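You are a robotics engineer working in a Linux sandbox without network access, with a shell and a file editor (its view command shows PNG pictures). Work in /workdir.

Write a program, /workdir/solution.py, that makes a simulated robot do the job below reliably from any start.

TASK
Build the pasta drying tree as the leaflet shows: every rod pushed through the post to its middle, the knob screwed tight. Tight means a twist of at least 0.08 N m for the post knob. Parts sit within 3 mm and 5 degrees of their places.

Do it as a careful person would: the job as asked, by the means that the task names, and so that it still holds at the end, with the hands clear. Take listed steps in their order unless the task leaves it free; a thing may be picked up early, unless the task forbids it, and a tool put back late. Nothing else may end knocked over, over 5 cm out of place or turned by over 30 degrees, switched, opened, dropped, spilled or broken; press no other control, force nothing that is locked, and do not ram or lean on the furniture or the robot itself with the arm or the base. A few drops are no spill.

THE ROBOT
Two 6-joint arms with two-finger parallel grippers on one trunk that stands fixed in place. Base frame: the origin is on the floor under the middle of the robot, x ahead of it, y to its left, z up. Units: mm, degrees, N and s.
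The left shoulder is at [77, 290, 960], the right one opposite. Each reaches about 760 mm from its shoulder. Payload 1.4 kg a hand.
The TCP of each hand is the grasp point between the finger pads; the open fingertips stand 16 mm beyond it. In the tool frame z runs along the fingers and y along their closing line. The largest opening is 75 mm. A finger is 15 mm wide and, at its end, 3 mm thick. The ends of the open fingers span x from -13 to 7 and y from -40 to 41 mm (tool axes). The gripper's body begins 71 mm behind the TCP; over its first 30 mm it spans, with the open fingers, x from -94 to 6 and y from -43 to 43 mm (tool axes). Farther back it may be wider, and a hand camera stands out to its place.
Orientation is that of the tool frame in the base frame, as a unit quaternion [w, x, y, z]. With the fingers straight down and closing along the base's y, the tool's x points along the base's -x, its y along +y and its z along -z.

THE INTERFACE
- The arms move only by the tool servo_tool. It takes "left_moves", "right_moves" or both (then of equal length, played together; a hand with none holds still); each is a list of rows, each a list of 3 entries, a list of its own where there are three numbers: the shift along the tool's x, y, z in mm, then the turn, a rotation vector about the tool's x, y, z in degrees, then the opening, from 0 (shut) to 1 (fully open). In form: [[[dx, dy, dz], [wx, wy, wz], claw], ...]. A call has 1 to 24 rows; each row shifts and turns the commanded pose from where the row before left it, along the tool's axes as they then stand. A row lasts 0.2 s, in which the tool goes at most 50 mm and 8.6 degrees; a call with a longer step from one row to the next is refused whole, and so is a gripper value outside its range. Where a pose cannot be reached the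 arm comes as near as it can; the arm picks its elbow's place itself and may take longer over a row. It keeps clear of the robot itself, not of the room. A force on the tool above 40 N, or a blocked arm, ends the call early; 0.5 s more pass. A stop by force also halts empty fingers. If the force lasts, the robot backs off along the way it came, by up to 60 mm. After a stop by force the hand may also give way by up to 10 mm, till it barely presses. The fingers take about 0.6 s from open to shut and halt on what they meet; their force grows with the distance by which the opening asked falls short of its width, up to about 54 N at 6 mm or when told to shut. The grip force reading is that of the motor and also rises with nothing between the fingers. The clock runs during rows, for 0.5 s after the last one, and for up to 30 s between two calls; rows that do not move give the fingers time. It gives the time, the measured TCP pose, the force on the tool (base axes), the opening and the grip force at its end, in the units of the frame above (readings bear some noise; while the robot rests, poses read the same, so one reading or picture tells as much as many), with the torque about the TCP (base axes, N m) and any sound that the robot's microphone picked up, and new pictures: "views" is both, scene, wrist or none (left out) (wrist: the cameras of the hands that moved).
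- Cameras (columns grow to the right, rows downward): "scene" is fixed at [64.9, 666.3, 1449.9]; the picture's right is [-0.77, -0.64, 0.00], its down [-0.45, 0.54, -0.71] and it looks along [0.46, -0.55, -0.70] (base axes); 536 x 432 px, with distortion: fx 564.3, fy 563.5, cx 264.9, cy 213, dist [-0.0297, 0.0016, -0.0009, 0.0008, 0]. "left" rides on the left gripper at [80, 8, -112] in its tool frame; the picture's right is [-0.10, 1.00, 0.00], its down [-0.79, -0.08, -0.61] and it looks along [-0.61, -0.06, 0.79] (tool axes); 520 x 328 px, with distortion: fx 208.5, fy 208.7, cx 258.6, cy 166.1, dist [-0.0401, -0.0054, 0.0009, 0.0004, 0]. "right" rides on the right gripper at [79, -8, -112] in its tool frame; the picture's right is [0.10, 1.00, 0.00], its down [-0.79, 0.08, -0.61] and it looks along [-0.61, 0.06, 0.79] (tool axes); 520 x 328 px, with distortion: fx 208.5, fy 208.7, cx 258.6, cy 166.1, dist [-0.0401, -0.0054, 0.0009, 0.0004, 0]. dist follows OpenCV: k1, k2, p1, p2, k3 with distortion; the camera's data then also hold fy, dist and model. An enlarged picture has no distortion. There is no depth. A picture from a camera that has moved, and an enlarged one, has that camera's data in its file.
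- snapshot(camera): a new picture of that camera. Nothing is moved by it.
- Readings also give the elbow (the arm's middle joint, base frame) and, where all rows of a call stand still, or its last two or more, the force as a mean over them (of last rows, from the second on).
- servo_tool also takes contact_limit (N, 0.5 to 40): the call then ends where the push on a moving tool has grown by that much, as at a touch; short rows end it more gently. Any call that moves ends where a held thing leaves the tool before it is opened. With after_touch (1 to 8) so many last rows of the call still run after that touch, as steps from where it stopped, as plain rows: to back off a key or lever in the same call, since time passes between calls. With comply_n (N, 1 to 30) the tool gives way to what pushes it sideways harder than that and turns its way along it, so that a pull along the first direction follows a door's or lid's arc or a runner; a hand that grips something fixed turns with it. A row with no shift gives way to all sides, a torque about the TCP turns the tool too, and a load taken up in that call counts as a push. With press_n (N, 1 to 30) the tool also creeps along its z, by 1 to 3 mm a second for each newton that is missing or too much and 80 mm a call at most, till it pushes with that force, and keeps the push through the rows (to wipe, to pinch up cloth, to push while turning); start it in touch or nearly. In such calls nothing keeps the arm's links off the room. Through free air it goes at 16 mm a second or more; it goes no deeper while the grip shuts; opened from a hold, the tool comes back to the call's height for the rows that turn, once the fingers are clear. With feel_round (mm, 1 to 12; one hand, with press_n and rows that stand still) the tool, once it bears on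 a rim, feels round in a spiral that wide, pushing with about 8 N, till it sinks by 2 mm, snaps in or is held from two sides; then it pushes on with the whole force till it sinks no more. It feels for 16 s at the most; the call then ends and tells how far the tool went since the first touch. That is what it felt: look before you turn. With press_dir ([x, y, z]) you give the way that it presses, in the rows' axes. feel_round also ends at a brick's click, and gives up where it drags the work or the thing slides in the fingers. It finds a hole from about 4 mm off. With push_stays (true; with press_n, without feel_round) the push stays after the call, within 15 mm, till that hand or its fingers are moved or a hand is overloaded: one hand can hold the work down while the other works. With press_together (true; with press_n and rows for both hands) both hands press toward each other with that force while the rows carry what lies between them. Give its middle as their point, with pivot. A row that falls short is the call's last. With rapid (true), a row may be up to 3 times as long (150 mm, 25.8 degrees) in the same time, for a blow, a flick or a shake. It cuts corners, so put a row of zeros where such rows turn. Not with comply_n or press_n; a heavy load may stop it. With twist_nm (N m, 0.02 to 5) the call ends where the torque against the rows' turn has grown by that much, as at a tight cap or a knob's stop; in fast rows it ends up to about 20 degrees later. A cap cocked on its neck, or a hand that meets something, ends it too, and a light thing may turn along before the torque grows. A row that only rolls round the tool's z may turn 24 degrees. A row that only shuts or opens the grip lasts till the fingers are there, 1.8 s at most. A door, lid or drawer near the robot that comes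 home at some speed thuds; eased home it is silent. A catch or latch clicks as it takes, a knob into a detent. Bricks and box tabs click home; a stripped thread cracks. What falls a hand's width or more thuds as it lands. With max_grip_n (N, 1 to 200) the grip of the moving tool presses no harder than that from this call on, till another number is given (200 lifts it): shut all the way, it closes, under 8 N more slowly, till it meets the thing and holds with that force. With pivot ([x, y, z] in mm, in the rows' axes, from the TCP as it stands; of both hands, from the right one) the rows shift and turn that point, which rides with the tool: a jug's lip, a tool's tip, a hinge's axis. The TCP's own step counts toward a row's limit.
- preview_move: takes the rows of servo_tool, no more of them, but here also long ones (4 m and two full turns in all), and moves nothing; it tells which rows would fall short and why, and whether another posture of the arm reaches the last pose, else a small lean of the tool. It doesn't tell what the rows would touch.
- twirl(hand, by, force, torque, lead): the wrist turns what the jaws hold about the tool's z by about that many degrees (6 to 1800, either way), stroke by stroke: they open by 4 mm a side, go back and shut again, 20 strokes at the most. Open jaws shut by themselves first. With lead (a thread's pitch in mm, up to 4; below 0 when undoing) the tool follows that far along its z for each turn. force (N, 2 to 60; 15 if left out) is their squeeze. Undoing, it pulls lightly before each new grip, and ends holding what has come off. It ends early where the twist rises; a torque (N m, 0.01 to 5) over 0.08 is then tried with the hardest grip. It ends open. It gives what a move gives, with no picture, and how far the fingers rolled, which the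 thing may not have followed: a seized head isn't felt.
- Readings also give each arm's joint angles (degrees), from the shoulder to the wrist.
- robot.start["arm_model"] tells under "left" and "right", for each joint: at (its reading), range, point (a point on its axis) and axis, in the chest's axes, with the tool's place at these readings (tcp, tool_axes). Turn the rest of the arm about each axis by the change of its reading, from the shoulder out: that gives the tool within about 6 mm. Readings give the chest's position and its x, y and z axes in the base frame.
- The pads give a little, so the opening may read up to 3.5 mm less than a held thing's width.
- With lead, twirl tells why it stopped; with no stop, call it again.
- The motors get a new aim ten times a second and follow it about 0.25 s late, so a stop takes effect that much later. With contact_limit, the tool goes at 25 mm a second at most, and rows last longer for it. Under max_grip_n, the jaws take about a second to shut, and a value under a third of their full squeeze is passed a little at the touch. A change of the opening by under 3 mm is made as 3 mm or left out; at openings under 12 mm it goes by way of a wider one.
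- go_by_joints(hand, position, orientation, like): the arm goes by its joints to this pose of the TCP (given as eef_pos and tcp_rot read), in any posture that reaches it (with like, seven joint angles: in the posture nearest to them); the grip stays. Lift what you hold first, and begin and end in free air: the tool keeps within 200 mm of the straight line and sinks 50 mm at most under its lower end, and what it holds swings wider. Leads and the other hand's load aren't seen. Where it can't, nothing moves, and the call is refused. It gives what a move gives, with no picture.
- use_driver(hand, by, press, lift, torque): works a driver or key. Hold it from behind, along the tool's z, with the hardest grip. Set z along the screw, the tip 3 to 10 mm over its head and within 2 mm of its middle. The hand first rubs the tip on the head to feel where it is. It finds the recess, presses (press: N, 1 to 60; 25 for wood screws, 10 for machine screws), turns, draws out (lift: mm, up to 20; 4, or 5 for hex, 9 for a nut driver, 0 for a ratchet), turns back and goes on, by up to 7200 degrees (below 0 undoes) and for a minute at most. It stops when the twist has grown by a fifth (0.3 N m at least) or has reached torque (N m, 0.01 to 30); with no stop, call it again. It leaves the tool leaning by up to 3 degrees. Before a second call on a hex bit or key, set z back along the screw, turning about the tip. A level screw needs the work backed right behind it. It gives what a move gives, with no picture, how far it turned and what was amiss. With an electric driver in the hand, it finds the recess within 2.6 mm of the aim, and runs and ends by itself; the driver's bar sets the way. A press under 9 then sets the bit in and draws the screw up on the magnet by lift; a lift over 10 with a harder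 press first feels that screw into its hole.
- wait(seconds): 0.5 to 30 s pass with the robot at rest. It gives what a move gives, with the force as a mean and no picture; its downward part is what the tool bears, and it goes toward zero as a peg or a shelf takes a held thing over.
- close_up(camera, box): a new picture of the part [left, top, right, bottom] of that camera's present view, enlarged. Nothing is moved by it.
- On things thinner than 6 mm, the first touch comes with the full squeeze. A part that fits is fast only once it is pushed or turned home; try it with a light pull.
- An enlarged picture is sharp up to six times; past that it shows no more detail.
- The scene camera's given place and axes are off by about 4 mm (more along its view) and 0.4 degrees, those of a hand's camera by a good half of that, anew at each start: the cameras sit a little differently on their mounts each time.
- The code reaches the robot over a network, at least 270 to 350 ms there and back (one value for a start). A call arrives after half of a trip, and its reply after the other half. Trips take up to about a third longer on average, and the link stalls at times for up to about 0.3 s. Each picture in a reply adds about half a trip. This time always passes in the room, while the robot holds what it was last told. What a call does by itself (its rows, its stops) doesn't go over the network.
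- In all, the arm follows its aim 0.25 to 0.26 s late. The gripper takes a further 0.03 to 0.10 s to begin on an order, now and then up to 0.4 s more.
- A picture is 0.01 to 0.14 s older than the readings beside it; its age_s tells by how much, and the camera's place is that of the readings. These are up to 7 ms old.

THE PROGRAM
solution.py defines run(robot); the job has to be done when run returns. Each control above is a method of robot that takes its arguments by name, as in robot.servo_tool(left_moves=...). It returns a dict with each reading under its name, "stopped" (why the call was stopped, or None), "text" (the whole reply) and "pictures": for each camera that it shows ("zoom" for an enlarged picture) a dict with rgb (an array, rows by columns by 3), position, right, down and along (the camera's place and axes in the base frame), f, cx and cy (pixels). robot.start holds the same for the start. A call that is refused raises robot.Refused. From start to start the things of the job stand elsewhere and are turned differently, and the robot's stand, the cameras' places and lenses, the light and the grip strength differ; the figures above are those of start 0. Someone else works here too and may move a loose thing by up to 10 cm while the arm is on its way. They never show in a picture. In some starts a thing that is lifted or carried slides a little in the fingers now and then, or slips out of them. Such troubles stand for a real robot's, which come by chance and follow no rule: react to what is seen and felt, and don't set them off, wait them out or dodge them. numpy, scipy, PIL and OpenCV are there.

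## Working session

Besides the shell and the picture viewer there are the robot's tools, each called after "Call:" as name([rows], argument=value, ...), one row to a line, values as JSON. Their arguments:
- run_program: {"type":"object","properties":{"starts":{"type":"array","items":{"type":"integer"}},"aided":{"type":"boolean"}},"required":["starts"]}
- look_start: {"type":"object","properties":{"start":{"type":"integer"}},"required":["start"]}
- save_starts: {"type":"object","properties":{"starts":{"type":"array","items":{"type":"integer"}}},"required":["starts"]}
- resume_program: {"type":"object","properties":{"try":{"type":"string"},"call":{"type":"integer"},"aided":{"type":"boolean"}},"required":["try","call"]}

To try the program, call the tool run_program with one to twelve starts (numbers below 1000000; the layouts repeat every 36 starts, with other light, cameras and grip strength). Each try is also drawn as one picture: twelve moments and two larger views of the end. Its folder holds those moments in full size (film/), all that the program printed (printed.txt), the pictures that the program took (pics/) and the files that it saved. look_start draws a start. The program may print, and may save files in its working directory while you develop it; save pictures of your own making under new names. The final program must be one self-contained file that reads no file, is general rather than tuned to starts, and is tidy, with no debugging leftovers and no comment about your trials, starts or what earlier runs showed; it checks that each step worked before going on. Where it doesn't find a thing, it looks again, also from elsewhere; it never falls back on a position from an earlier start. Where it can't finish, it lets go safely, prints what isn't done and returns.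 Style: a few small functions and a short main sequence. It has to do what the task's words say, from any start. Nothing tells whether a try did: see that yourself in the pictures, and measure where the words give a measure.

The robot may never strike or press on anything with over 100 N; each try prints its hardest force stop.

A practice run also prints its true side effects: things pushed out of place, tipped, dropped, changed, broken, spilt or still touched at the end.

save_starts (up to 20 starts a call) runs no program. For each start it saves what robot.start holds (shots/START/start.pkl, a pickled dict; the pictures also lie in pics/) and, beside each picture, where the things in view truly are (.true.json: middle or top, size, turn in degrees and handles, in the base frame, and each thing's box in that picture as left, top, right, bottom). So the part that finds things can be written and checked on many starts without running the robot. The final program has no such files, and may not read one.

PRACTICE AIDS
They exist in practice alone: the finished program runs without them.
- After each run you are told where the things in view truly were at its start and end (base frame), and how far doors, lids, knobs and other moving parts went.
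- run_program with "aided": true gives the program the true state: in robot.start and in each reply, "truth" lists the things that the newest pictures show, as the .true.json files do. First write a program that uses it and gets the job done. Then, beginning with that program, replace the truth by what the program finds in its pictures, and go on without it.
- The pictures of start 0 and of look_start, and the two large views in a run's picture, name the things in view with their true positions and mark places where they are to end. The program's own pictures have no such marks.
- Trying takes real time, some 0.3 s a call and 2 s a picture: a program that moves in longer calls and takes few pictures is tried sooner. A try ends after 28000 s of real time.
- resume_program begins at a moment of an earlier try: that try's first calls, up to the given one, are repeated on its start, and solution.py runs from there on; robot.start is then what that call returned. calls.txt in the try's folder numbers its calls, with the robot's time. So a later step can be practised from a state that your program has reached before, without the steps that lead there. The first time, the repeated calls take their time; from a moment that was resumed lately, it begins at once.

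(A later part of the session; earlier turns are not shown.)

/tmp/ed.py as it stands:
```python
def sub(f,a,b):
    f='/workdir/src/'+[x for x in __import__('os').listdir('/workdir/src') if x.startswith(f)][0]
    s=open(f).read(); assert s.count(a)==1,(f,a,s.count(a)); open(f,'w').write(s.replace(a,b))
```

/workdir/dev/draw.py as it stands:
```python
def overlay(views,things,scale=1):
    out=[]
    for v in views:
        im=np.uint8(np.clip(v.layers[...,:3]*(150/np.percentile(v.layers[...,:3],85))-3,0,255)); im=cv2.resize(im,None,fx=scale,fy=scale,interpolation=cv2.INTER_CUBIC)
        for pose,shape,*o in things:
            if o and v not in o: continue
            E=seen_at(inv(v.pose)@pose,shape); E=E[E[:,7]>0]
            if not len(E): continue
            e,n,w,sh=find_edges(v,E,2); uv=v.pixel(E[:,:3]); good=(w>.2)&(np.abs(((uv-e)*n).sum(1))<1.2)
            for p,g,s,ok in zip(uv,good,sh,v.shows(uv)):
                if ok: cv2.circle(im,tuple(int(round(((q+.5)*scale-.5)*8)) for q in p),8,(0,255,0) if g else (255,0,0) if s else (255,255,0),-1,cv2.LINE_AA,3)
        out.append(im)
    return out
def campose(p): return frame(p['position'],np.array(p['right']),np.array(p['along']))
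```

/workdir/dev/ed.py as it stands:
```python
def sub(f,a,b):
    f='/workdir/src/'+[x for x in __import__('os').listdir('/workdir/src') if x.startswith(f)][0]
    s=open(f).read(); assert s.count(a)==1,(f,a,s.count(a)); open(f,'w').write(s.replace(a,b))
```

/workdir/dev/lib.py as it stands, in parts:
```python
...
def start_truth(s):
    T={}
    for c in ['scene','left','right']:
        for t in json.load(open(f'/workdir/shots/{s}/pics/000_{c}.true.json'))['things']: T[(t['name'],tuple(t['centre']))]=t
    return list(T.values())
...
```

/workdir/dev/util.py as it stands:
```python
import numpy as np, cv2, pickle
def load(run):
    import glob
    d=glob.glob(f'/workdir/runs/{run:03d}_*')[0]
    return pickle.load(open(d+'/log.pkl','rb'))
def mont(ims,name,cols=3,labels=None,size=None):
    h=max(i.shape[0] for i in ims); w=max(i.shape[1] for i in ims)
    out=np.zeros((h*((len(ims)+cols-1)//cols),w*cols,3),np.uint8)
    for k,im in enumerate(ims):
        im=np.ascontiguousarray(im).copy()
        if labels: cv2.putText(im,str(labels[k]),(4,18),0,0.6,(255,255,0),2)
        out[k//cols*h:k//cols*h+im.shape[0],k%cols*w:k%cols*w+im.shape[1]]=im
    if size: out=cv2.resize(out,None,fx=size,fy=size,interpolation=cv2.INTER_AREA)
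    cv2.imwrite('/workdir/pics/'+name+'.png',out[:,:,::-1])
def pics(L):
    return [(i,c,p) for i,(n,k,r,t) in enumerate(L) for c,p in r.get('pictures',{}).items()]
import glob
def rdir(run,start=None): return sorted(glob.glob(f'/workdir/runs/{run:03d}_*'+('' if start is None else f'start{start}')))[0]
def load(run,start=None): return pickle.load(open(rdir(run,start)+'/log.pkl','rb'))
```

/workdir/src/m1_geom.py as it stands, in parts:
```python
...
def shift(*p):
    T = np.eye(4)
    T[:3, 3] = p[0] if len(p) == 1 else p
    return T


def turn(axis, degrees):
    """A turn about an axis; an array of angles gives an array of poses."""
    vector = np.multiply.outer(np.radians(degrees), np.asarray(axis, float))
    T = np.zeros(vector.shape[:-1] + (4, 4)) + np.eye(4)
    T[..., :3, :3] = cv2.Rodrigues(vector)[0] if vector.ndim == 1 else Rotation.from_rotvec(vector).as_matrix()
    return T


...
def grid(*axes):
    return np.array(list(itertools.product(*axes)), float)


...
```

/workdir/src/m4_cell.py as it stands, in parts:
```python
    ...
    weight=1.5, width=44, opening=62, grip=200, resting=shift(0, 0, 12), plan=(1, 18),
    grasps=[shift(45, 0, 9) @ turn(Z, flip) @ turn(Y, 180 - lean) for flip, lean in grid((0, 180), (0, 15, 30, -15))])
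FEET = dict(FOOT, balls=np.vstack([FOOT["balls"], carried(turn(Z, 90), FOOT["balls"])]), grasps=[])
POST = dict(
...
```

```bash
cd /workdir && python3 - <<'E'
exec(open('/workdir/dev/ed.py').read())
sub('m4',"""    grasps=[shift(45, 0, 9) @ turn(Z, flip) @ turn(Y, 180 - lean) for flip, lean in grid((0, 180), (0, 15, 30, -15))])""","""    grasps=[shift(45, 0, 9) @ turn(Z, flip) @ turn(Y, 180 - lean)
            for flip, lean in [*grid((0, 180), (0, 15, 30, -15)), (0, 43), (180, 43)]])""")
E
grep -n "def grid" -A3 src/m1_geom.py; grep -n "foot.grasps\|FOOT\[" src/*.py; (time python3 dev/dry.py 35 -v) 2>&1 | cut -c1-200 | grep -v "joint\|by readings" | head -90
```

```text
108:def grid(*axes):
109-    return np.array(list(itertools.product(*axes)), float)
110-
111-
src/m4_cell.py:10:FEET = dict(FOOT, balls=np.vstack([FOOT["balls"], carried(turn(Z, 90), FOOT["balls"])]), grasps=[])
src/m6_hands.py:232:    options = itertools.product(cell.arms, foot.grasps, (0, -90), (0, 25, 50))
src/m7_steps.py:5:CROSS_GRASPS = FOOT["grasps"][:4]       # those from which the hand's camera sees the notch
== choose the site
site [463.2  -1.1 764.    0.    0.  -37. ] 18.756968044867353 9.0 [32. 30.]
== lay the lower foot
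aside from [ 414. -101.  752.] []
  to [ 387.  -188.3  752. ]
aside from [430.  38. 764.] []
  to [ 479.9 -147.3  764. ]
fetch lower foot left 32.5 [  45.     0.     9.  -167.5    0.    66. ]
== mount the cross foot
fetch cross foot right 29.7 [ 45.   0.   9.   0. 150.   0.]
   seated [ 0.  0. 24.  0.  0.  0.]
== stand the post
fetch post right 8.8 [  5.8   4.5  71.1 127.7  44.  -84.5]
   seated [ 0.  0. 22.  0.  0.  0.]
== fit rod 1
choose [(16, 0), (24, 0), (24, 0), (10, -6), (19, -6), (19, -6), (10, 6), (19, 6), (19, 6), (10, -12), (18, -12), (18, -12), (10, 12), (19, 12), (19, 12), (9, -18), (18, -18), (18, -18), (9, 18), (18,
fetch rod right 24.4 [ -6.8   0.   81.8 142.8   0.  109.6]
   offset -122.0 +- 0.00 lean 0.0 
   offset -122.0 +- 0.00 lean 0.0 
   offset -89.2 +- 0.00 lean 3.0 
   offset -49.2 +- 0.00 lean 3.0 
   offset -10.0 +- 0.00 lean 3.0 
   offset -3.0 +- 0.00 lean 3.0 
   offset -0.9 +- 0.00 lean 3.0 
   offset -0.9 +- 0.00 lean 0.0 
== fit rod 2
choose [(29, 0), (25, 0), (24, -6), (20, -6), (24, 6), (19, 6), (-1, 6), (-1, 6), (23, -12), (19, -12), (23, 12), (19, 12), (8, 12), (8, 12), (23, -18), (19, -18), (23, 18), (18, 18), (9, 18), (9, 18)
fetch rod left 24.0 [ -6.8   0.   81.8 142.8   0.  109.6]
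   offset -122.0 +- 0.00 lean 0.0 
   offset -122.0 +- 0.00 lean 0.0 
   offset -90.3 +- 0.00 lean 3.0 
   offset -50.3 +- 0.00 lean 3.0 
   offset -10.3 +- 0.00 lean 3.0 
   offset -3.1 +- 0.00 lean 3.0 
   offset -0.9 +- 0.00 lean 3.0 
   offset -0.9 +- 0.00 lean 0.0 
== fit rod 3
choose [(11, 0), (11, 0), (21, 0), (21, 0), (3, -6), (2, -6), (16, -6), (16, -6), (6, 6), (5, 6), (1, 6), (1, 6), (3, -12), (2, -12), (15, -12), (15, -12), (13, 12), (12, 12), (-2, -18), (-2, -18), (1
fetch rod right 21.1 [ -6.1   0.   83.5 155.9   0.   90. ]
   offset -122.0 +- 0.00 lean 0.0 
   offset -122.0 +- 0.00 lean 0.0 
   offset -91.2 +- 0.00 lean 3.0 
   offset -51.2 +- 0.00 lean 3.0 
   offset -11.2 +- 0.00 lean 3.0 
   offset -3.4 +- 0.00 lean 3.0 
   offset -1.0 +- 0.00 lean 3.0 
   offset -0.3 +- 0.00 lean 3.0 
   offset -0.3 +- 0.00 lean 0.0 
== fit rod 4
choose [(16, 0), (15, 0), (15, 0), (15, 0), (10, -6), (10, -6), (10, -6), (10, -6), (9, 6), (8, 6), (19, 6), (19, 6), (10, -12), (9, -12), (9, -12), (9, -12), (10, 12), (9, 12), (18, 12), (18, 12), (1
reach_top left -55 6 32.5
fetch rod right 24.1 [ -6.8   0.   81.8 142.8   0.  109.6]
   offset -122.0 +- 0.00 lean 0.0 
   offset -122.0 +- 0.00 lean 0.0 
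   offset -92.3 +- 0.00 lean 3.0 
   offset -52.3 +- 0.00 lean 3.0 
   offset -12.3 +- 0.00 lean 3.0 
   offset -3.7 +- 0.00 lean 3.0 
   offset -1.1 +- 0.00 lean 3.0 
   offset -0.3 +- 0.00 lean 3.0 
   offset -0.3 +- 0.00 lean 0.0 
== fit rod 5
choose [(16, 0), (15, 0), (15, 0), (14, 0), (18, -6), (15, -6), (15, 6), (14, 6), (10, 6), (9, 6), (18, -12), (15, -12), (14, 12), (14, 12), (8, 12), (7, 12), (18, -18), (16, -18), (18, 18), (18, 18),
reach_top left -55 18 32.5
fetch rod left 24.2 [ -6.8   0.   81.8 142.8   0.  109.6]
   offset -122.0 +- 0.00 lean 0.0 
   offset -122.0 +- 0.00 lean 0.0 
   offset -93.3 +- 0.00 lean 3.0 
   offset -53.3 +- 0.00 lean 3.0 
   offset -13.3 +- 0.00 lean 3.0 
   offset -4.0 +- 0.00 lean 3.0 
   offset -1.2 +- 0.00 lean 3.0 
   offset -0.4 +- 0.00 lean 3.0 
   offset -0.4 +- 0.00 lean 0.0 
== fit rod 6
choose [(15, 0), (17, 0), (16, 0), (9, -6), (9, -6), (8, -6), (9, 6), (19, 6), (15, 6), (9, -12), (9, -12), (8, -12), (-3, 12), (18, 12), (15, 12), (15, -18), (8, -18), (7, -18), (-3, 18), (16, 18), (
reach_top left -55 6 32.5
fetch rod right 24.1 [ -6.8   0.   81.8 142.8   0.  109.6]
   offset -122.0 +- 0.00 lean 0.0 
   offset -122.0 +- 0.00 lean 0.0 
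   offset -94.4 +- 0.00 lean 3.0 
   offset -54.4 +- 0.00 lean 3.0 
   offset -14.4 +- 0.00 lean 3.0 
   offset -4.3 +- 0.00 lean 3.0 
   offset -1.3 +- 0.00 lean 3.0 
   offset -0.4 +- 0.00 lean 3.0 
   offset -0.4 +- 0.00 lean 0.0 
== fit rod 7
choose [(22, 0), (17, -6), (14, 6), (16, -12), (18, 12), (1, 12), (16, -18), (14, 18), (1, 18), (15, -24), (14, 24), (0, 24), (10, -30), (13, 30), (0, 30), (10, -36), (13, 36), (2, 36), (2, -42), (7, 
fetch rod left 22.4 [ -7.    0.   80.  127.3   0.  127.3]
```

```bash
cd /workdir && for d in runs/05[0-6]_start*; do python3 - "$d" <<'E'
import sys,glob,json,os
d=sys.argv[1]
fs=glob.glob(d+'/pics/000_scene.true.json')
E
done; cat > /tmp/b.py <<'E'
exec(open('/workdir/dev/lib.py').read())
for s in sorted(int(x) for x in os.listdir('/workdir/shots') if x.isdigit()):
    T={t['name']:t for t in start_truth(s)}
    print(s,*[ (n[:5],np.round(T[n]['centre'][:2]).astype(int).tolist()) for n in ('drilled post','lower foot','cross foot') if n in T])
E
sed -i '1a import os' /tmp/b.py; python3 /tmp/b.py
```

```text
0 ('drill', [622, 46]) ('lower', [411, 28]) ('cross', [450, 241])
1 ('drill', [472, 16]) ('lower', [264, 90]) ('cross', [307, 219])
2 ('drill', [572, 18]) ('lower', [357, 51]) ('cross', [362, 211])
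3 ('drill', [659, 78]) ('lower', [467, 57]) ('cross', [491, 278])
4 ('drill', [622, -14]) ('lower', [532, -47]) ('cross', [458, 103])
5 ('drill', [570, -3]) ('lower', [377, 68]) ('cross', [387, 173])
6 ('drill', [527, 16]) ('lower', [339, 22]) ('cross', [358, 216])
7 ('drill', [511, -109]) ('lower', [343, -114]) ('cross', [343, 91])
8 ('drill', [624, -18]) ('lower', [442, 53]) ('cross', [479, 181])
9 ('drill', [568, -12]) ('lower', [426, -57]) ('cross', [400, 125])
10 ('drill', [510, 47]) ('lower', [300, 63]) ('cross', [341, 245])
11 ('drill', [570, -19]) ('lower', [402, -24]) ('cross', [329, 80])
12 ('drill', [518, -9]) ('lower', [366, 8]) ('cross', [352, 193])
13 ('drill', [612, -9]) ('lower', [363, 0]) ('cross', [445, 174])
14 ('drill', [517, 34]) ('lower', [313, 42]) ('cross', [349, 233])
15 ('drill', [667, 22]) ('lower', [481, -51]) ('cross', [551, 428])
16 ('drill', [464, -73]) ('lower', [361, -51]) ('cross', [293, 124])
17 ('drill', [575, -49]) ('lower', [432, 64]) ('cross', [312, 38])
18 ('drill', [616, 14]) ('lower', [391, -27]) ('cross', [444, 210])
19 ('drill', [466, -23]) ('lower', [353, 13]) ('cross', [295, 174])
21 ('drill', [469, -75]) ('lower', [375, -10]) ('cross', [208, 47])
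22 ('drill', [399, 472]) ('lower', [219, 433]) ('cross', [138, 489])
26 ('drill', [517, -32]) ('lower', [315, 81]) ('cross', [440, 82])
35 ('drill', [669, -69]) ('lower', [575, -23]) ('cross', [430, 38])
```

```bash
cd /workdir; for s in 32 33 34 57 94; do grep checkpoint runs/056_start$s/log.txt | tail -1 | cut -c1-150;  stat -c '%y' runs/056_start$s/log.txt runs/056_start$s/film.png | cut -c12-19 | xargs; grep -c . runs/056_start$s/printed.txt; tail -1 runs/056_start$s/printed.txt; done; for s in 20 23 24 25 27 28 29 30 31; do stat -c '%y' runs/053_start$s/film.png | cut -c12-19; done | xargs; grep -h "TROUBLE\|tighten\|torque" runs/056_start{32,33,34,57,94}/log.txt | cut -c1-170 | head -50
```

```text
[1769] === checkpoint 18 call 1769 t 2935.7 real 2453 cpu 376
05:01:35 00:00:00
1
the left arm was stopped: stopped in row 5 (left hand): the held thing left the tool; the commanded pose is now the measured one
[1823] === checkpoint 18 call 1823 t 2758.6 real 2295 cpu 322
04:59:11 00:00:00
1
the knob is not where it was
[1582] === checkpoint 18 call 1582 t 2626.2 real 2284 cpu 323
04:58:46 00:00:00
1
the knob is not where it was
[1668] === checkpoint 18 call 1668 t 2730.8 real 2278 cpu 328
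04:58:37 00:00:00
3
the right arm was stopped: stopped in row 13 (right hand): the held thing left the tool; the commanded pose is now the measured one
[2003] === checkpoint 18 call 2003 t 3212.9 real 2685 cpu 509
05:05:38 00:00:00
1
the rod has swung in the hand
00:00:00 00:00:00 00:00:00 00:00:00 00:00:00 00:00:00 00:00:00 00:00:00 00:00:00
[133] TROUBLE the left arm was stopped: stopped in row 5 (left hand): the held thing left the tool; the commanded pose is now the measured one mount_cross_foot:1907 slot_
[1534] === STEP 16 tighten the knob
[86] TROUBLE the knob is not where it was lay_lower_foot:1894 set_aside:1638 pick:1572 observe:2572 observe:1398
[1621] === STEP 16 tighten the knob
[1007] TROUBLE the knob is not where it was run_knob_down:2372 set_knob:2296 fetch:1750 pick:1572 observe:2572 observe:1398
[1435] === STEP 16 tighten the knob
[448] TROUBLE the left arm was stopped: stopped in row 8 (left hand): the held thing left the tool; the commanded pose is now the measured one fit_rod:2193 thread_rod:205
[669] TROUBLE the rod is not where it was fit_rod:2193 thread_rod:2059 see:1786 observe:2572 observe:1398
[797] TROUBLE the right arm was stopped: stopped in row 13 (right hand): the held thing left the tool; the commanded pose is now the measured one fit_rod:2193 thread_rod:
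[1543] === STEP 16 tighten the knob
[1014] TROUBLE the rod has swung in the hand fit_rod:2193 thread_rod:2062 line_up:1793
[1813] === STEP 16 tighten the knob
```

```bash
cd /workdir && (python3 dev/dry.py 35 > /tmp/d35 2>&1 & python3 dev/dry.py 26 > /tmp/d26 2>&1; wait); cut -c1-260 /tmp/d35 /tmp/d26; python3 dev/build.py | grep -v "dev?"; cp solution.py old/solution_057.py; rm -rf old/src_057; cp -r src old/src_057; tail -60 solution.py
```

```text
   slack left -0.7 back_off
   slack right -0.7 back_off
35 [532. -73.] [463.  -1. -37.] 67 s 0 0 0 6 18 6 0 0 | knob cross foot | l32 r29 r32 r30 l25 r20 r27 l27 r27 l25 r32 r17 | 260/11 192/16 190/3 222/2 190/0 251/35 208/2 195/17 260/20 205/2 297/0 271/1 151/11 271/1 277/2 278/1 269/3 |
the knob cannot be moved
the knob cannot be moved []
the knob cannot be moved
the knob cannot be moved []
   slack left -0.8 back_off
   slack right -0.8 back_off
26 [379. -36.] [374.   0.  60.] 98 s 0 -12 36 0 24 0 -30 66 | cross foot knob knob | r32 r29 l16 l26 r32 r29 l32 r31 l32 r32 r28 r21 | 246/10 221/4 143/5 190/3 199/3 191/4 175/9 209/3 182/3 205/1 286/1 265/4 197/5 287/2 272/1 273/4 276/3 |
2464 lines
unused local fingers_shape eye
undefined []
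    post.put(standing @ stands)
    feet.put(standing, post)


def recover(cell, trouble):
    """Takes both hands out of harm's way, and looks for whatever has gone astray."""
    for arm in cell.arms:
        with contextlib.suppress(*cell.troubles):
            back_off(cell, arm)
    if cell.site is None:
        return
    views = [arm.look() for arm in cell.arms]
    if isinstance(trouble, Missing):
        part = trouble.part
        if cell.feet.on is part:
            find_tree(cell, views)
        elif part.on is None:
            part.put(None)
        elif isinstance(part.on, Arm) and not ill_held(part):
            see_swung(cell, part)
        elif part.misses > 1 and isinstance(part.on, Part):
            find(cell, [part], views)
    find(cell, [part for part in cell.parts if part.lies is None], views)
    for foot in (cell.lower, cell.cross):
        if not foot.on and abs(foot.pose[2, 1]) > .85:
            tip_over(cell, foot)


def attempt(cell, step):
    """Tries a step several times, and tells whether it worked."""
    troubles, cell.leeway = [], 0
    while len(troubles) < 16 and sum(isinstance(trouble, Lost) for trouble in troubles) < 6:
        try:
            if troubles:
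                recover(cell, troubles[-1])
            step(cell)
            return True
        except cell.troubles as trouble:
            troubles.append(trouble)
            print(trouble)
    return False


def withdraw(cell):
    """Lays down whatever is still held and takes the hands clear."""
    for arm in 2 * cell.arms:
        with contextlib.suppress(*cell.troubles):
            back_off(cell, arm)
            if arm.holds:
                set_aside(cell, arm.holds, NOTHING)
            cell.park(arm)


def run(robot):
    cell = Cell(robot)
    steps = list(STEPS)
    while steps and attempt(cell, steps[0][1]):
        steps.pop(0)
    withdraw(cell)
    print("Not done: " + ", ".join(name for name, _ in steps) if steps else "The tree is built.")
```

Call:
run_program(starts=[170,171,172,173,174,175,176,177,178,179,180,181])

```text
start 170: the program ran to its end; ended at 2667 s after 1655 calls; force stops 0; side effects: none; picture: runs/058_start170/film.png
truly, at the start (base frame, mm): lower foot middle [315.0, 81.0, 764.0], turned -105.0 degrees; cross foot middle [440.0, 82.0, 764.0], turned 79.0 degrees; drilled post middle [517.0, -32.0, 774.0], turned -137.0 degrees; drying rod middle [381.0, 319.0, 765.0], turned 0.0 degrees; drying rod middle [381.0, 279.0, 765.0], turned 0.0 degrees; drying rod middle [380.0, 239.0, 765.0], turned 0.0 degrees; drying rod middle [378.0, -231.0, 765.0], turned 0.0 degrees; drying rod middle [378.0, -271.0, 765.0], turned 0.0 degrees; drying rod middle [378.0, -311.0, 765.0], turned 0.0 degrees; drying rod middle [378.0, -351.0, 765.0], turned 0.0 degrees; drying rod middle [377.0, -391.0, 765.0], turned 0.0 degrees; post knob middle [567.0, -79.0, 759.0], turned -8.0 degrees; dowel board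 middle [379.0, -36.0, 757.0], turned -90.0 degrees; drying tree leaflet middle [696.0, 186.0, 873.0], turned -85.0 degrees
truly, at the end (base frame, mm): lower foot middle [367.0, -4.0, 764.0], turned -58.0 degrees; cross foot middle [367.0, -3.0, 764.0], turned 32.0 degrees; drilled post middle [367.0, -3.0, 916.0], turned -59.0 degrees; drying rod middle [367.0, -4.0, 1005.0], turned 54.0 degrees; drying rod middle [367.0, -5.0, 965.0], turned 76.0 degrees; drying rod middle [367.0, -3.0, 905.0], turned 121.0 degrees; drying rod middle [367.0, -4.0, 925.0], turned 31.0 degrees; drying rod middle [368.0, -4.0, 945.0], turned -13.0 degrees; drying rod middle [368.0, -5.0, 985.0], turned -36.0 degrees; drying rod middle [367.0, -4.0, 1025.0], turned 9.0 degrees; drying rod middle [367.0, -5.0, 1045.0], turned -82.0 degrees; post knob middle [367.0, -3.0, 1085.0], turned -42.0 degrees; dowel board middle [379.0, -36.0, 757.0], turned -90.0 degrees; orange middle [81.0, 678.0, 832.0], turned -86.0 degrees
the knob cannot be moved
the knob cannot be moved
The tree is built.

start 171: the program ran to its end; ended at 2496 s after 1585 calls; force stops 0; side effects: none; picture: runs/058_start171/film.png
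truly, at the start (base frame, mm): lower foot middle [397.0, -28.0, 764.0], turned -31.0 degrees; cross foot middle [421.0, 169.0, 764.0], turned 161.0 degrees; drilled post middle [615.0, -2.0, 774.0], turned -136.0 degrees; drying rod middle [469.0, 345.0, 765.0], turned 1.0 degrees; drying rod middle [470.0, 305.0, 765.0], turned 1.0 degrees; drying rod middle [471.0, 265.0, 765.0], turned 1.0 degrees; drying rod middle [481.0, -205.0, 765.0], turned 1.0 degrees; drying rod middle [482.0, -245.0, 765.0], turned 1.0 degrees; drying rod middle [483.0, -285.0, 765.0], turned 1.0 degrees; drying rod middle [484.0, -325.0, 765.0], turned 1.0 degrees; drying rod middle [485.0, -365.0, 765.0], turned 1.0 degrees; post knob middle [555.0, -97.0, 771.0], turned -67.0 degrees; dowel board middle [477.0, -10.0, 757.0], turned -89.0 degrees
truly, at the end (base frame, mm): lower foot middle [400.0, 5.0, 764.0], turned -9.0 degrees; cross foot middle [400.0, 5.0, 764.0], turned 81.0 degrees; drilled post middle [400.0, 5.0, 916.0], turned -10.0 degrees; drying rod middle [399.0, 5.0, 985.0], turned 13.0 degrees; drying rod middle [400.0, 5.0, 905.0], turned -10.0 degrees; drying rod middle [401.0, 5.0, 945.0], turned -145.0 degrees; drying rod middle [400.0, 4.0, 925.0], turned -101.0 degrees; drying rod middle [402.0, 4.0, 965.0], turned -55.0 degrees; drying rod middle [400.0, 4.0, 1025.0], turned -123.0 degrees; drying rod middle [401.0, 3.0, 1005.0], turned -78.0 degrees; drying rod middle [402.0, 4.0, 1045.0], turned -32.0 degrees; post knob middle [400.0, 5.0, 1085.0], turned -124.0 degrees; apple middle [248.0, 704.0, 827.0], turned -160.0 degrees
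the lower foot is not where it was
The tree is built.

start 172: the program ran to its end; ended at 2731 s after 1725 calls; force stops 0; side effects: none; picture: runs/058_start172/film.png
truly, at the start (base frame, mm): lower foot middle [367.0, -63.0, 764.0], turned 75.0 degrees; cross foot middle [248.0, 48.0, 764.0], turned 78.0 degrees; drilled post middle [518.0, -5.0, 774.0], turned -136.0 degrees; drying rod middle [374.0, 343.0, 765.0], turned 1.0 degrees; drying rod middle [375.0, 303.0, 765.0], turned 1.0 degrees; drying rod middle [376.0, 263.0, 765.0], turned 1.0 degrees; drying rod middle [384.0, -207.0, 765.0], turned 1.0 degrees; drying rod middle [384.0, -247.0, 765.0], turned 1.0 degrees; drying rod middle [385.0, -287.0, 765.0], turned 1.0 degrees; drying rod middle [386.0, -327.0, 765.0], turned 1.0 degrees; drying rod middle [386.0, -367.0, 765.0], turned 1.0 degrees; post knob middle [233.0, -125.0, 771.0], turned 41.0 degrees; dowel board middle [380.0, -12.0, 757.0], turned -89.0 degrees; drying tree leaflet middle [680.0, 152.0, 873.0], turned -89.0 degrees
truly, at the end (base frame, mm): lower foot middle [361.0, -11.0, 764.0], turned 115.0 degrees; cross foot middle [361.0, -11.0, 764.0], turned 25.0 degrees; drilled post middle [361.0, -11.0, 916.0], turned -66.0 degrees; drying rod middle [361.0, -11.0, 1005.0], turned 46.0 degrees; drying rod middle [361.0, -12.0, 965.0], turned 68.0 degrees; drying rod middle [361.0, -12.0, 925.0], turned 24.0 degrees; drying rod middle [361.0, -10.0, 905.0], turned -66.0 degrees; drying rod middle [361.0, -12.0, 945.0], turned -21.0 degrees; drying rod middle [362.0, -11.0, 1025.0], turned 1.0 degrees; drying rod middle [362.0, -12.0, 985.0], turned -43.0 degrees; drying rod middle [361.0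, -12.0, 1045.0], turned -89.0 degrees; post knob middle [361.0, -11.0, 1085.0], turned -49.0 degrees; dowel board middle [380.0, -12.0, 757.0], turned -89.0 degrees
The tree is built.

start 173: the program ran to its end; ended at 2360 s after 1516 calls; force stops 0; side effects: none; picture: runs/058_start173/film.png
truly, at the start (base frame, mm): lower foot middle [295.0, -113.0, 764.0], turned -109.0 degrees; cross foot middle [425.0, 160.0, 764.0], turned -175.0 degrees; drilled post middle [561.0, -59.0, 774.0], turned -137.0 degrees; drying rod middle [422.0, 291.0, 765.0], turned 0.0 degrees; drying rod middle [422.0, 251.0, 765.0], turned 0.0 degrees; drying rod middle [422.0, 211.0, 765.0], turned 0.0 degrees; drying rod middle [423.0, -259.0, 765.0], turned 0.0 degrees; drying rod middle [423.0, -299.0, 765.0], turned 0.0 degrees; drying rod middle [423.0, -339.0, 765.0], turned 0.0 degrees; drying rod middle [423.0, -379.0, 765.0], turned 0.0 degrees; drying rod middle [424.0, -419.0, 765.0], turned 0.0 degrees; post knob middle [462.0, -215.0, 771.0], turned 34.0 degrees; dowel board middle [423.0, -64.0, 757.0], turned -90.0 degrees
truly, at the end (base frame, mm): lower foot middle [384.0, 2.0, 764.0], turned -88.0 degrees; cross foot middle [384.0, 2.0, 764.0], turned -177.0 degrees; drilled post middle [384.0, 2.0, 916.0], turned -89.0 degrees; drying rod middle [385.0, 2.0, 1005.0], turned 24.0 degrees; drying rod middle [385.0, 2.0, 965.0], turned 47.0 degrees; drying rod middle [384.0, 3.0, 905.0], turned 92.0 degrees; drying rod middle [385.0, 2.0, 925.0], turned 1.0 degrees; drying rod middle [384.0, 1.0, 985.0], turned -66.0 degrees; drying rod middle [384.0, 2.0, 945.0], turned -43.0 degrees; drying rod middle [384.0, 2.0, 1025.0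], turned -21.0 degrees; drying rod middle [384.0, 2.0, 1045.0], turned -110.0 degrees; post knob middle [384.0, 2.0, 1085.0], turned -7.0 degrees; dowel board middle [423.0, -64.0, 757.0], turned -90.0 degrees
The tree is built.

start 174: the program ran to its end; ended at 2424 s after 1552 calls; force stops 0; side effects: none; picture: runs/058_start174/film.png
truly, at the start (base frame, mm): lower foot middle [437.0, 113.0, 764.0], turned 121.0 degrees; cross foot middle [319.0, 172.0, 764.0], turned -86.0 degrees; drilled post middle [571.0, 53.0, 774.0], turned -137.0 degrees; drying rod middle [431.0, 402.0, 765.0], turned 0.0 degrees; drying rod middle [431.0, 362.0, 765.0], turned 0.0 degrees; drying rod middle [431.0, 322.0, 765.0], turned 0.0 degrees; drying rod middle [434.0, -148.0, 765.0], turned 0.0 degrees; drying rod middle [435.0, -188.0, 765.0], turned 0.0 degrees; drying rod middle [435.0, -228.0, 765.0], turned 0.0 degrees; drying rod middle [435.0, -268.0, 765.0], turned 0.0 degrees; drying rod middle [435.0, -308.0, 765.0], turned 0.0 degrees; post knob middle [265.0, -94.0, 771.0], turned -53.0 degrees; dowel board middle [433.0, 47.0, 757.0], turned -90.0 degrees
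truly, at the end (base frame, mm): lower foot middle [396.0, 11.0, 764.0], turned 129.0 degrees; cross foot middle [396.0, 11.0, 764.0], turned 39.0 degrees; drilled post middle [396.0, 11.0, 916.0], turned -52.0 degrees; drying rod middle [396.0, 10.0, 1005.0], turned 60.0 degrees; drying rod middle [396.0, 11.0, 925.0], turned 38.0 degrees; drying rod middle [397.0, 11.0, 965.0], turned 83.0 degrees; drying rod middle [396.0, 11.0, 905.0], turned -52.0 degrees; drying rod middle [396.0, 11.0, 945.0], turned -8.0 degrees; drying rod middle [397.0, 11.0, 985.0], turned -30.0 degrees; drying rod middle [396.0, 12.0, 1045.0], turned -74.0 degrees; drying rod middle [395.0, 11.0, 1025.0], turned 16.0 degrees; post knob middle [396.0, 11.0, 1085.0], turned -112.0 degrees; dowel board middle [433.0, 47.0, 757.0], turned -90.0 degrees
The tree is built.

start 175: the program ran to its end; ended at 3027 s after 1912 calls; force stops 0; side effects: none; picture: runs/058_start175/film.png
truly, at the start (base frame, mm): lower foot middle [319.0, -52.0, 764.0], turned -176.0 degrees; cross foot middle [257.0, 73.0, 764.0], turned -162.0 degrees; drilled post middle [460.0, -31.0, 774.0], turned -137.0 degrees; drying rod middle [321.0, 318.0, 765.0], turned 0.0 degrees; drying rod middle [321.0, 278.0, 765.0], turned 0.0 degrees; drying rod middle [321.0, 238.0, 765.0], turned 0.0 degrees; drying rod middle [323.0, -232.0, 765.0], turned 0.0 degrees; drying rod middle [323.0, -272.0, 765.0], turned 0.0 degrees; drying rod middle [323.0, -312.0, 765.0], turned 0.0 degrees; drying rod middle [323.0, -352.0, 765.0], turned 0.0 degrees; drying rod middle [323.0, -392.0, 765.0], turned 0.0 degrees; post knob middle [250.0, -187.0, 771.0], turned 88.0 degrees; dowel board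 middle [322.0, -37.0, 757.0], turned -90.0 degrees; drying tree leaflet middle [653.0, 187.0, 873.0], turned -92.0 degrees
truly, at the end (base frame, mm): lower foot middle [308.0, 2.0, 764.0], turned -82.0 degrees; cross foot middle [308.0, 2.0, 764.0], turned -171.0 degrees; drilled post middle [308.0, 2.0, 916.0], turned -83.0 degrees; drying rod middle [308.0, 2.0, 965.0], turned 53.0 degrees; drying rod middle [306.0, 2.0, 1005.0], turned 30.0 degrees; drying rod middle [308.0, 2.0, 905.0], turned 98.0 degrees; drying rod middle [308.0, 4.0, 1045.0], turned -105.0 degrees; drying rod middle [307.0, 3.0, 925.0], turned 8.0 degrees; drying rod middle [308.0, 2.0, 945.0], turned -37.0 degrees; drying rod middle [308.0, 2.0, 985.0], turned -60.0 degrees; drying rod middle [309.0, 2.0, 1025.0], turned -15.0 degrees; post knob middle [308.0, 2.0, 1085.0], turned 13.0 degrees; dowel board middle [322.0, -37.0, 757.0], turned -90.0 degrees
the post does not go in
the knob does not go down
The tree is built.

start 176: the program ran to its end; ended at 2563 s after 1616 calls; force stops 0; side effects: none; picture: runs/058_start176/film.png
truly, at the start (base frame, mm): lower foot middle [346.0, 22.0, 764.0], turned 93.0 degrees; cross foot middle [270.0, 191.0, 764.0], turned 13.0 degrees; drilled post middle [475.0, 5.0, 774.0], turned -137.0 degrees; drying rod middle [338.0, 355.0, 765.0], turned 0.0 degrees; drying rod middle [338.0, 315.0, 765.0], turned 0.0 degrees; drying rod middle [338.0, 275.0, 765.0], turned 0.0 degrees; drying rod middle [337.0, -195.0, 765.0], turned 0.0 degrees; drying rod middle [337.0, -235.0, 765.0], turned 0.0 degrees; drying rod middle [337.0, -275.0, 765.0], turned 0.0 degrees; drying rod middle [337.0, -315.0, 765.0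], turned 0.0 degrees; drying rod middle [337.0, -355.0, 765.0], turned 0.0 degrees; post knob middle [377.0, -143.0, 771.0], turned 127.0 degrees; dowel board middle [337.0, 0.0, 757.0], turned -90.0 degrees; drying tree leaflet middle [643.0, 169.0, 873.0], turned -86.0 degrees
truly, at the end (base frame, mm): lower foot middle [333.0, -6.0, 764.0], turned 121.0 degrees; cross foot middle [333.0, -6.0, 764.0], turned 31.0 degrees; drilled post middle [333.0, -6.0, 916.0], turned -60.0 degrees; drying rod middle [332.0, -7.0, 965.0], turned 74.0 degrees; drying rod middle [333.0, -6.0, 1005.0], turned 51.0 degrees; drying rod middle [332.0, -6.0, 925.0], turned 29.0 degrees; drying rod middle [332.0, -5.0, 905.0], turned -59.0 degrees; drying rod middle [331.0, -6.0, 945.0], turned -16.0 degrees; drying rod middle [332.0, -6.0, 985.0], turned -38.0 degrees; drying rod middle [332.0, -6.0, 1025.0], turned 7.0 degrees; drying rod middle [333.0, -5.0, 1045.0], turned -82.0 degrees; post knob middle [333.0, -6.0, 1085.0], turned 12.0 degrees; dowel board middle [337.0, 0.0, 757.0], turned -90.0 degrees
the left arm was stopped: stopped in row 14 (left hand): the held thing left the tool; the commanded pose is now the measured one
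The tree is built.

start 177: the program ran to its end; ended at 2899 s after 1819 calls; force stops 0; side effects: none; picture: runs/058_start177/film.png
truly, at the start (base frame, mm): lower foot middle [450.0, -43.0, 764.0], turned 104.0 degrees; cross foot middle [438.0, 205.0, 764.0], turned 179.0 degrees; drilled post middle [567.0, 3.0, 774.0], turned -136.0 degrees; drying rod middle [420.0, 349.0, 765.0], turned 1.0 degrees; drying rod middle [421.0, 309.0, 765.0], turned 1.0 degrees; drying rod middle [422.0, 269.0, 765.0], turned 1.0 degrees; drying rod middle [434.0, -201.0, 765.0], turned 1.0 degrees; drying rod middle [435.0, -241.0, 765.0], turned 1.0 degrees; drying rod middle [436.0, -281.0, 765.0], turned 1.0 degrees; drying rod middle [437.0, -321.0, 765.0], turned 1.0 degrees; drying rod middle [438.0, -361.0, 765.0], turned 1.0 degrees; post knob middle [311.0, -95.0, 771.0], turned -9.0 degrees; dowel board middle [429.0, -6.0, 757.0], turned -89.0 degrees
truly, at the end (base frame, mm): lower foot middle [391.0, -2.0, 764.0], turned 111.0 degrees; cross foot middle [391.0, -2.0, 764.0], turned -159.0 degrees; drilled post middle [391.0, -2.0, 916.0], turned -70.0 degrees; drying rod middle [391.0, -2.0, 1005.0], turned 43.0 degrees; drying rod middle [391.0, -1.0, 965.0], turned 64.0 degrees; drying rod middle [391.0, -2.0, 905.0], turned -71.0 degrees; drying rod middle [391.0, -2.0, 925.0], turned 21.0 degrees; drying rod middle [391.0, -2.0, 945.0], turned 155.0 degrees; drying rod middle [392.0, -4.0, 985.0], turned -47.0 degrees; drying rod middle [391.0, -2.0, 1045.0], turned -93.0 degrees; drying rod middle [391.0, -2.0, 1025.0], turned -2.0 degrees; post knob middle [391.0, -2.0, 1085.0], turned 139.0 degrees; dowel board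 middle [429.0, -6.0, 757.0], turned -89.0 degrees
the lower foot is not where it was
the rod does not go into its hole
the knob does not go down
The tree is built.

start 178: the program ran to its end; ended at 2442 s after 1592 calls; force stops 0; side effects: none; picture: runs/058_start178/film.png
truly, at the start (base frame, mm): lower foot middle [321.0, -6.0, 764.0], turned 98.0 degrees; cross foot middle [452.0, 181.0, 764.0], turned 0.0 degrees; drilled post middle [620.0, -19.0, 774.0], turned -137.0 degrees; drying rod middle [482.0, 331.0, 765.0], turned 0.0 degrees; drying rod middle [482.0, 291.0, 765.0], turned 0.0 degrees; drying rod middle [482.0, 251.0, 765.0], turned 0.0 degrees; drying rod middle [482.0, -219.0, 765.0], turned 0.0 degrees; drying rod middle [482.0, -259.0, 765.0], turned 0.0 degrees; drying rod middle [482.0, -299.0, 765.0], turned 0.0 degrees; drying rod middle [482.0, -339.0, 765.0], turned 0.0 degrees; drying rod middle [482.0, -379.0, 765.0], turned 0.0 degrees; post knob middle [534.0, -73.0, 771.0], turned -44.0 degrees; orange middle [181.0, 678.0, 832.0], turned -86.0 degrees; apple middle [248.0, 704.0, 827.0], turned -160.0 degrees; mandarin middle [239.0, 729.0, 878.0], turned 160.0 degrees; apple middle [174.0, 724.0, 891.0], turned -2.0 degrees
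truly, at the end (base frame, mm): lower foot middle [403.0, 6.0, 764.0], turned 135.0 degrees; cross foot middle [403.0, 6.0, 764.0], turned 45.0 degrees; drilled post middle [403.0, 6.0, 916.0], turned -46.0 degrees; drying rod middle [403.0, 6.0, 1005.0], turned 66.0 degrees; drying rod middle [403.0, 7.0, 965.0], turned -92.0 degrees; drying rod middle [402.0, 5.0, 925.0], turned 44.0 degrees; drying rod middle [404.0, 5.0, 905.0], turned -45.0 degrees; drying rod middle [403.0, 6.0, 945.0], turned 0.0 degrees; drying rod middle [403.0, 6.0, 985.0], turned -23.0 degrees; drying rod middle [404.0, 7.0, 1025.0], turned 23.0 degrees; drying rod middle [404.0, 4.0, 1045.0], turned -69.0 degrees; post knob middle [403.0, 6.0, 1085.0], turned -77.0 degrees
The tree is built.

start 179: the program ran to its end; ended at 2623 s after 1683 calls; force stops 0; side effects: none; picture: runs/058_start179/film.png
truly, at the start (base frame, mm): lower foot middle [575.0, -23.0, 764.0], turned -75.0 degrees; cross foot middle [430.0, 38.0, 764.0], turned -126.0 degrees; drilled post middle [669.0, -69.0, 774.0], turned -138.0 degrees; drying rod middle [535.0, 282.0, 765.0], turned -1.0 degrees; drying rod middle [535.0, 242.0, 765.0], turned -1.0 degrees; drying rod middle [535.0, 202.0, 765.0], turned -1.0 degrees; drying rod middle [529.0, -268.0, 765.0], turned -1.0 degrees; drying rod middle [529.0, -308.0, 765.0], turned -1.0 degrees; drying rod middle [528.0, -348.0, 765.0], turned -1.0 degrees; drying rod middle [528.0, -388.0, 765.0], turned -1.0 degrees; drying rod middle [527.0, -428.0, 765.0], turned -1.0 degrees; post knob middle [414.0, -101.0, 771.0], turned -168.0 degrees; orange middle [231.0, 628.0, 832.0], turned -86.0 degrees; apple middle [224.0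, 674.0, 891.0], turned -2.0 degrees; mandarin middle [289.0, 679.0, 878.0], turned 160.0 degrees; apple middle [298.0, 654.0, 827.0], turned -160.0 degrees
truly, at the end (base frame, mm): lower foot middle [464.0, 5.0, 764.0], turned -112.0 degrees; cross foot middle [464.0, 5.0, 764.0], turned 159.0 degrees; drilled post middle [464.0, 5.0, 916.0], turned -113.0 degrees; drying rod middle [464.0, 5.0, 1005.0], turned -1.0 degrees; drying rod middle [465.0, 5.0, 965.0], turned -159.0 degrees; drying rod middle [465.0, 4.0, 925.0], turned -23.0 degrees; drying rod middle [464.0, 5.0, 905.0], turned -112.0 degrees; drying rod middle [464.0, 5.0, 945.0], turned -67.0 degrees; drying rod middle [464.0, 4.0, 985.0], turned -89.0 degrees; drying rod middle [464.0, 4.0, 1025.0], turned -45.0 degrees; drying rod middle [464.0, 5.0, 1045.0], turned 46.0 degrees; post knob middle [464.0, 5.0, 1085.0], turned -98.0 degrees; orange middle [231.0, 628.0, 832.0], turned -86.0 degrees; apple middle [224.0, 674.0, 891.0], turned -2.0 degrees; apple middle [298.0, 654.0, 827.0], turned -160.0 degrees; mandarin middle [289.0, 679.0, 878.0], turned 160.0 degrees
the lower foot is not where it was
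the lower foot cannot be moved
the lower foot cannot be moved
The tree is built.

start 180: the program ran to its end; ended at 2636 s after 1713 calls; force stops 0; side effects: none; picture: runs/058_start180/film.png
truly, at the start (base frame, mm): lower foot middle [411.0, 28.0, 764.0], turned 4.0 degrees; cross foot middle [450.0, 241.0, 764.0], turned 10.0 degrees; drilled post middle [622.0, 46.0, 774.0], turned -138.0 degrees; drying rod middle [488.0, 398.0, 765.0], turned -1.0 degrees; drying rod middle [487.0, 358.0, 765.0], turned -1.0 degrees; drying rod middle [487.0, 318.0, 765.0], turned -1.0 degrees; drying rod middle [482.0, -152.0, 765.0], turned -1.0 degrees; drying rod middle [481.0, -192.0, 765.0], turned -1.0 degrees; drying rod middle [481.0, -232.0, 765.0], turned -1.0 degrees; drying rod middle [480.0, -272.0, 765.0], turned -1.0 degrees; drying rod middle [480.0, -312.0, 765.0], turned -1.0 degrees; post knob middle [397.0, -80.0, 771.0], turned 164.0 degrees; dowel board middle [484.0, 43.0, 757.0], turned -91.0 degrees
truly, at the end (base frame, mm): lower foot middle [412.0, 15.0, 764.0], turned -46.0 degrees; cross foot middle [412.0, 15.0, 764.0], turned -136.0 degrees; drilled post middle [412.0, 15.0, 916.0], turned -47.0 degrees; drying rod middle [411.0, 14.0, 1025.0], turned 20.0 degrees; drying rod middle [411.0, 14.0, 925.0], turned -137.0 degrees; drying rod middle [410.0, 15.0, 985.0], turned -25.0 degrees; drying rod middle [411.0, 14.0, 905.0], turned -47.0 degrees; drying rod middle [411.0, 15.0, 945.0], turned -3.0 degrees; drying rod middle [412.0, 16.0, 965.0], turned -91.0 degrees; drying rod middle [412.0, 15.0, 1005.0], turned -114.0 degrees; drying rod middle [411.0, 15.0, 1045.0], turned -69.0 degrees; post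 knob middle [412.0, 15.0, 1085.0], turned -134.0 degrees; dowel board middle [484.0, 43.0, 757.0], turned -91.0 degrees
the lower foot is not where it was
the right arm was stopped: stopped in row 8 (right hand): the held thing left the tool; the commanded pose is now the measured one
The tree is built.

start 181: the program ran to its end; ended at 2509 s after 1591 calls; force stops 0; side effects: none; picture: runs/058_start181/film.png
truly, at the start (base frame, mm): lower foot middle [264.0, 90.0, 764.0], turned -134.0 degrees; cross foot middle [307.0, 219.0, 764.0], turned -1.0 degrees; drilled post middle [472.0, 16.0, 774.0], turned -138.0 degrees; drying rod middle [340.0, 368.0, 765.0], turned -1.0 degrees; drying rod middle [339.0, 328.0, 765.0], turned -1.0 degrees; drying rod middle [338.0, 288.0, 765.0], turned -1.0 degrees; drying rod middle [330.0, -181.0, 765.0], turned -1.0 degrees; drying rod middle [330.0, -221.0, 765.0], turned -1.0 degrees; drying rod middle [329.0, -261.0, 765.0], turned -1.0 degrees; drying rod middle [328.0, -301.0, 765.0], turned -1.0 degrees; drying rod middle [328.0, -341.0, 765.0], turned -1.0 degrees; post knob middle [304.0, -117.0, 771.0], turned -118.0 degrees; dowel board middle [334.0, 14.0, 757.0], turned -91.0 degrees; drying tree leaflet middle [687.0, 146.0, 873.0], turned -91.0 degrees
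truly, at the end (base frame, mm): lower foot middle [330.0, -1.0, 764.0], turned 115.0 degrees; cross foot middle [330.0, -1.0, 764.0], turned 25.0 degrees; drilled post middle [330.0, -1.0, 916.0], turned -66.0 degrees; drying rod middle [330.0, -2.0, 965.0], turned 69.0 degrees; drying rod middle [330.0, -1.0, 925.0], turned 24.0 degrees; drying rod middle [331.0, 0.0, 1005.0], turned 46.0 degrees; drying rod middle [330.0, -1.0, 905.0], turned -66.0 degrees; drying rod middle [331.0, -1.0, 945.0], turned -21.0 degrees; drying rod middle [332.0, -1.0, 985.0], turned -44.0 degrees; drying rod middle [331.0, -1.0, 1025.0], turned 1.0 degrees; drying rod middle [330.0, -1.0, 1045.0], turned -89.0 degrees; post knob middle [330.0, -1.0, 1085.0], turned -49.0 degrees; dowel board middle [334.0, 14.0, 757.0], turned -91.0 degrees
The tree is built.
```

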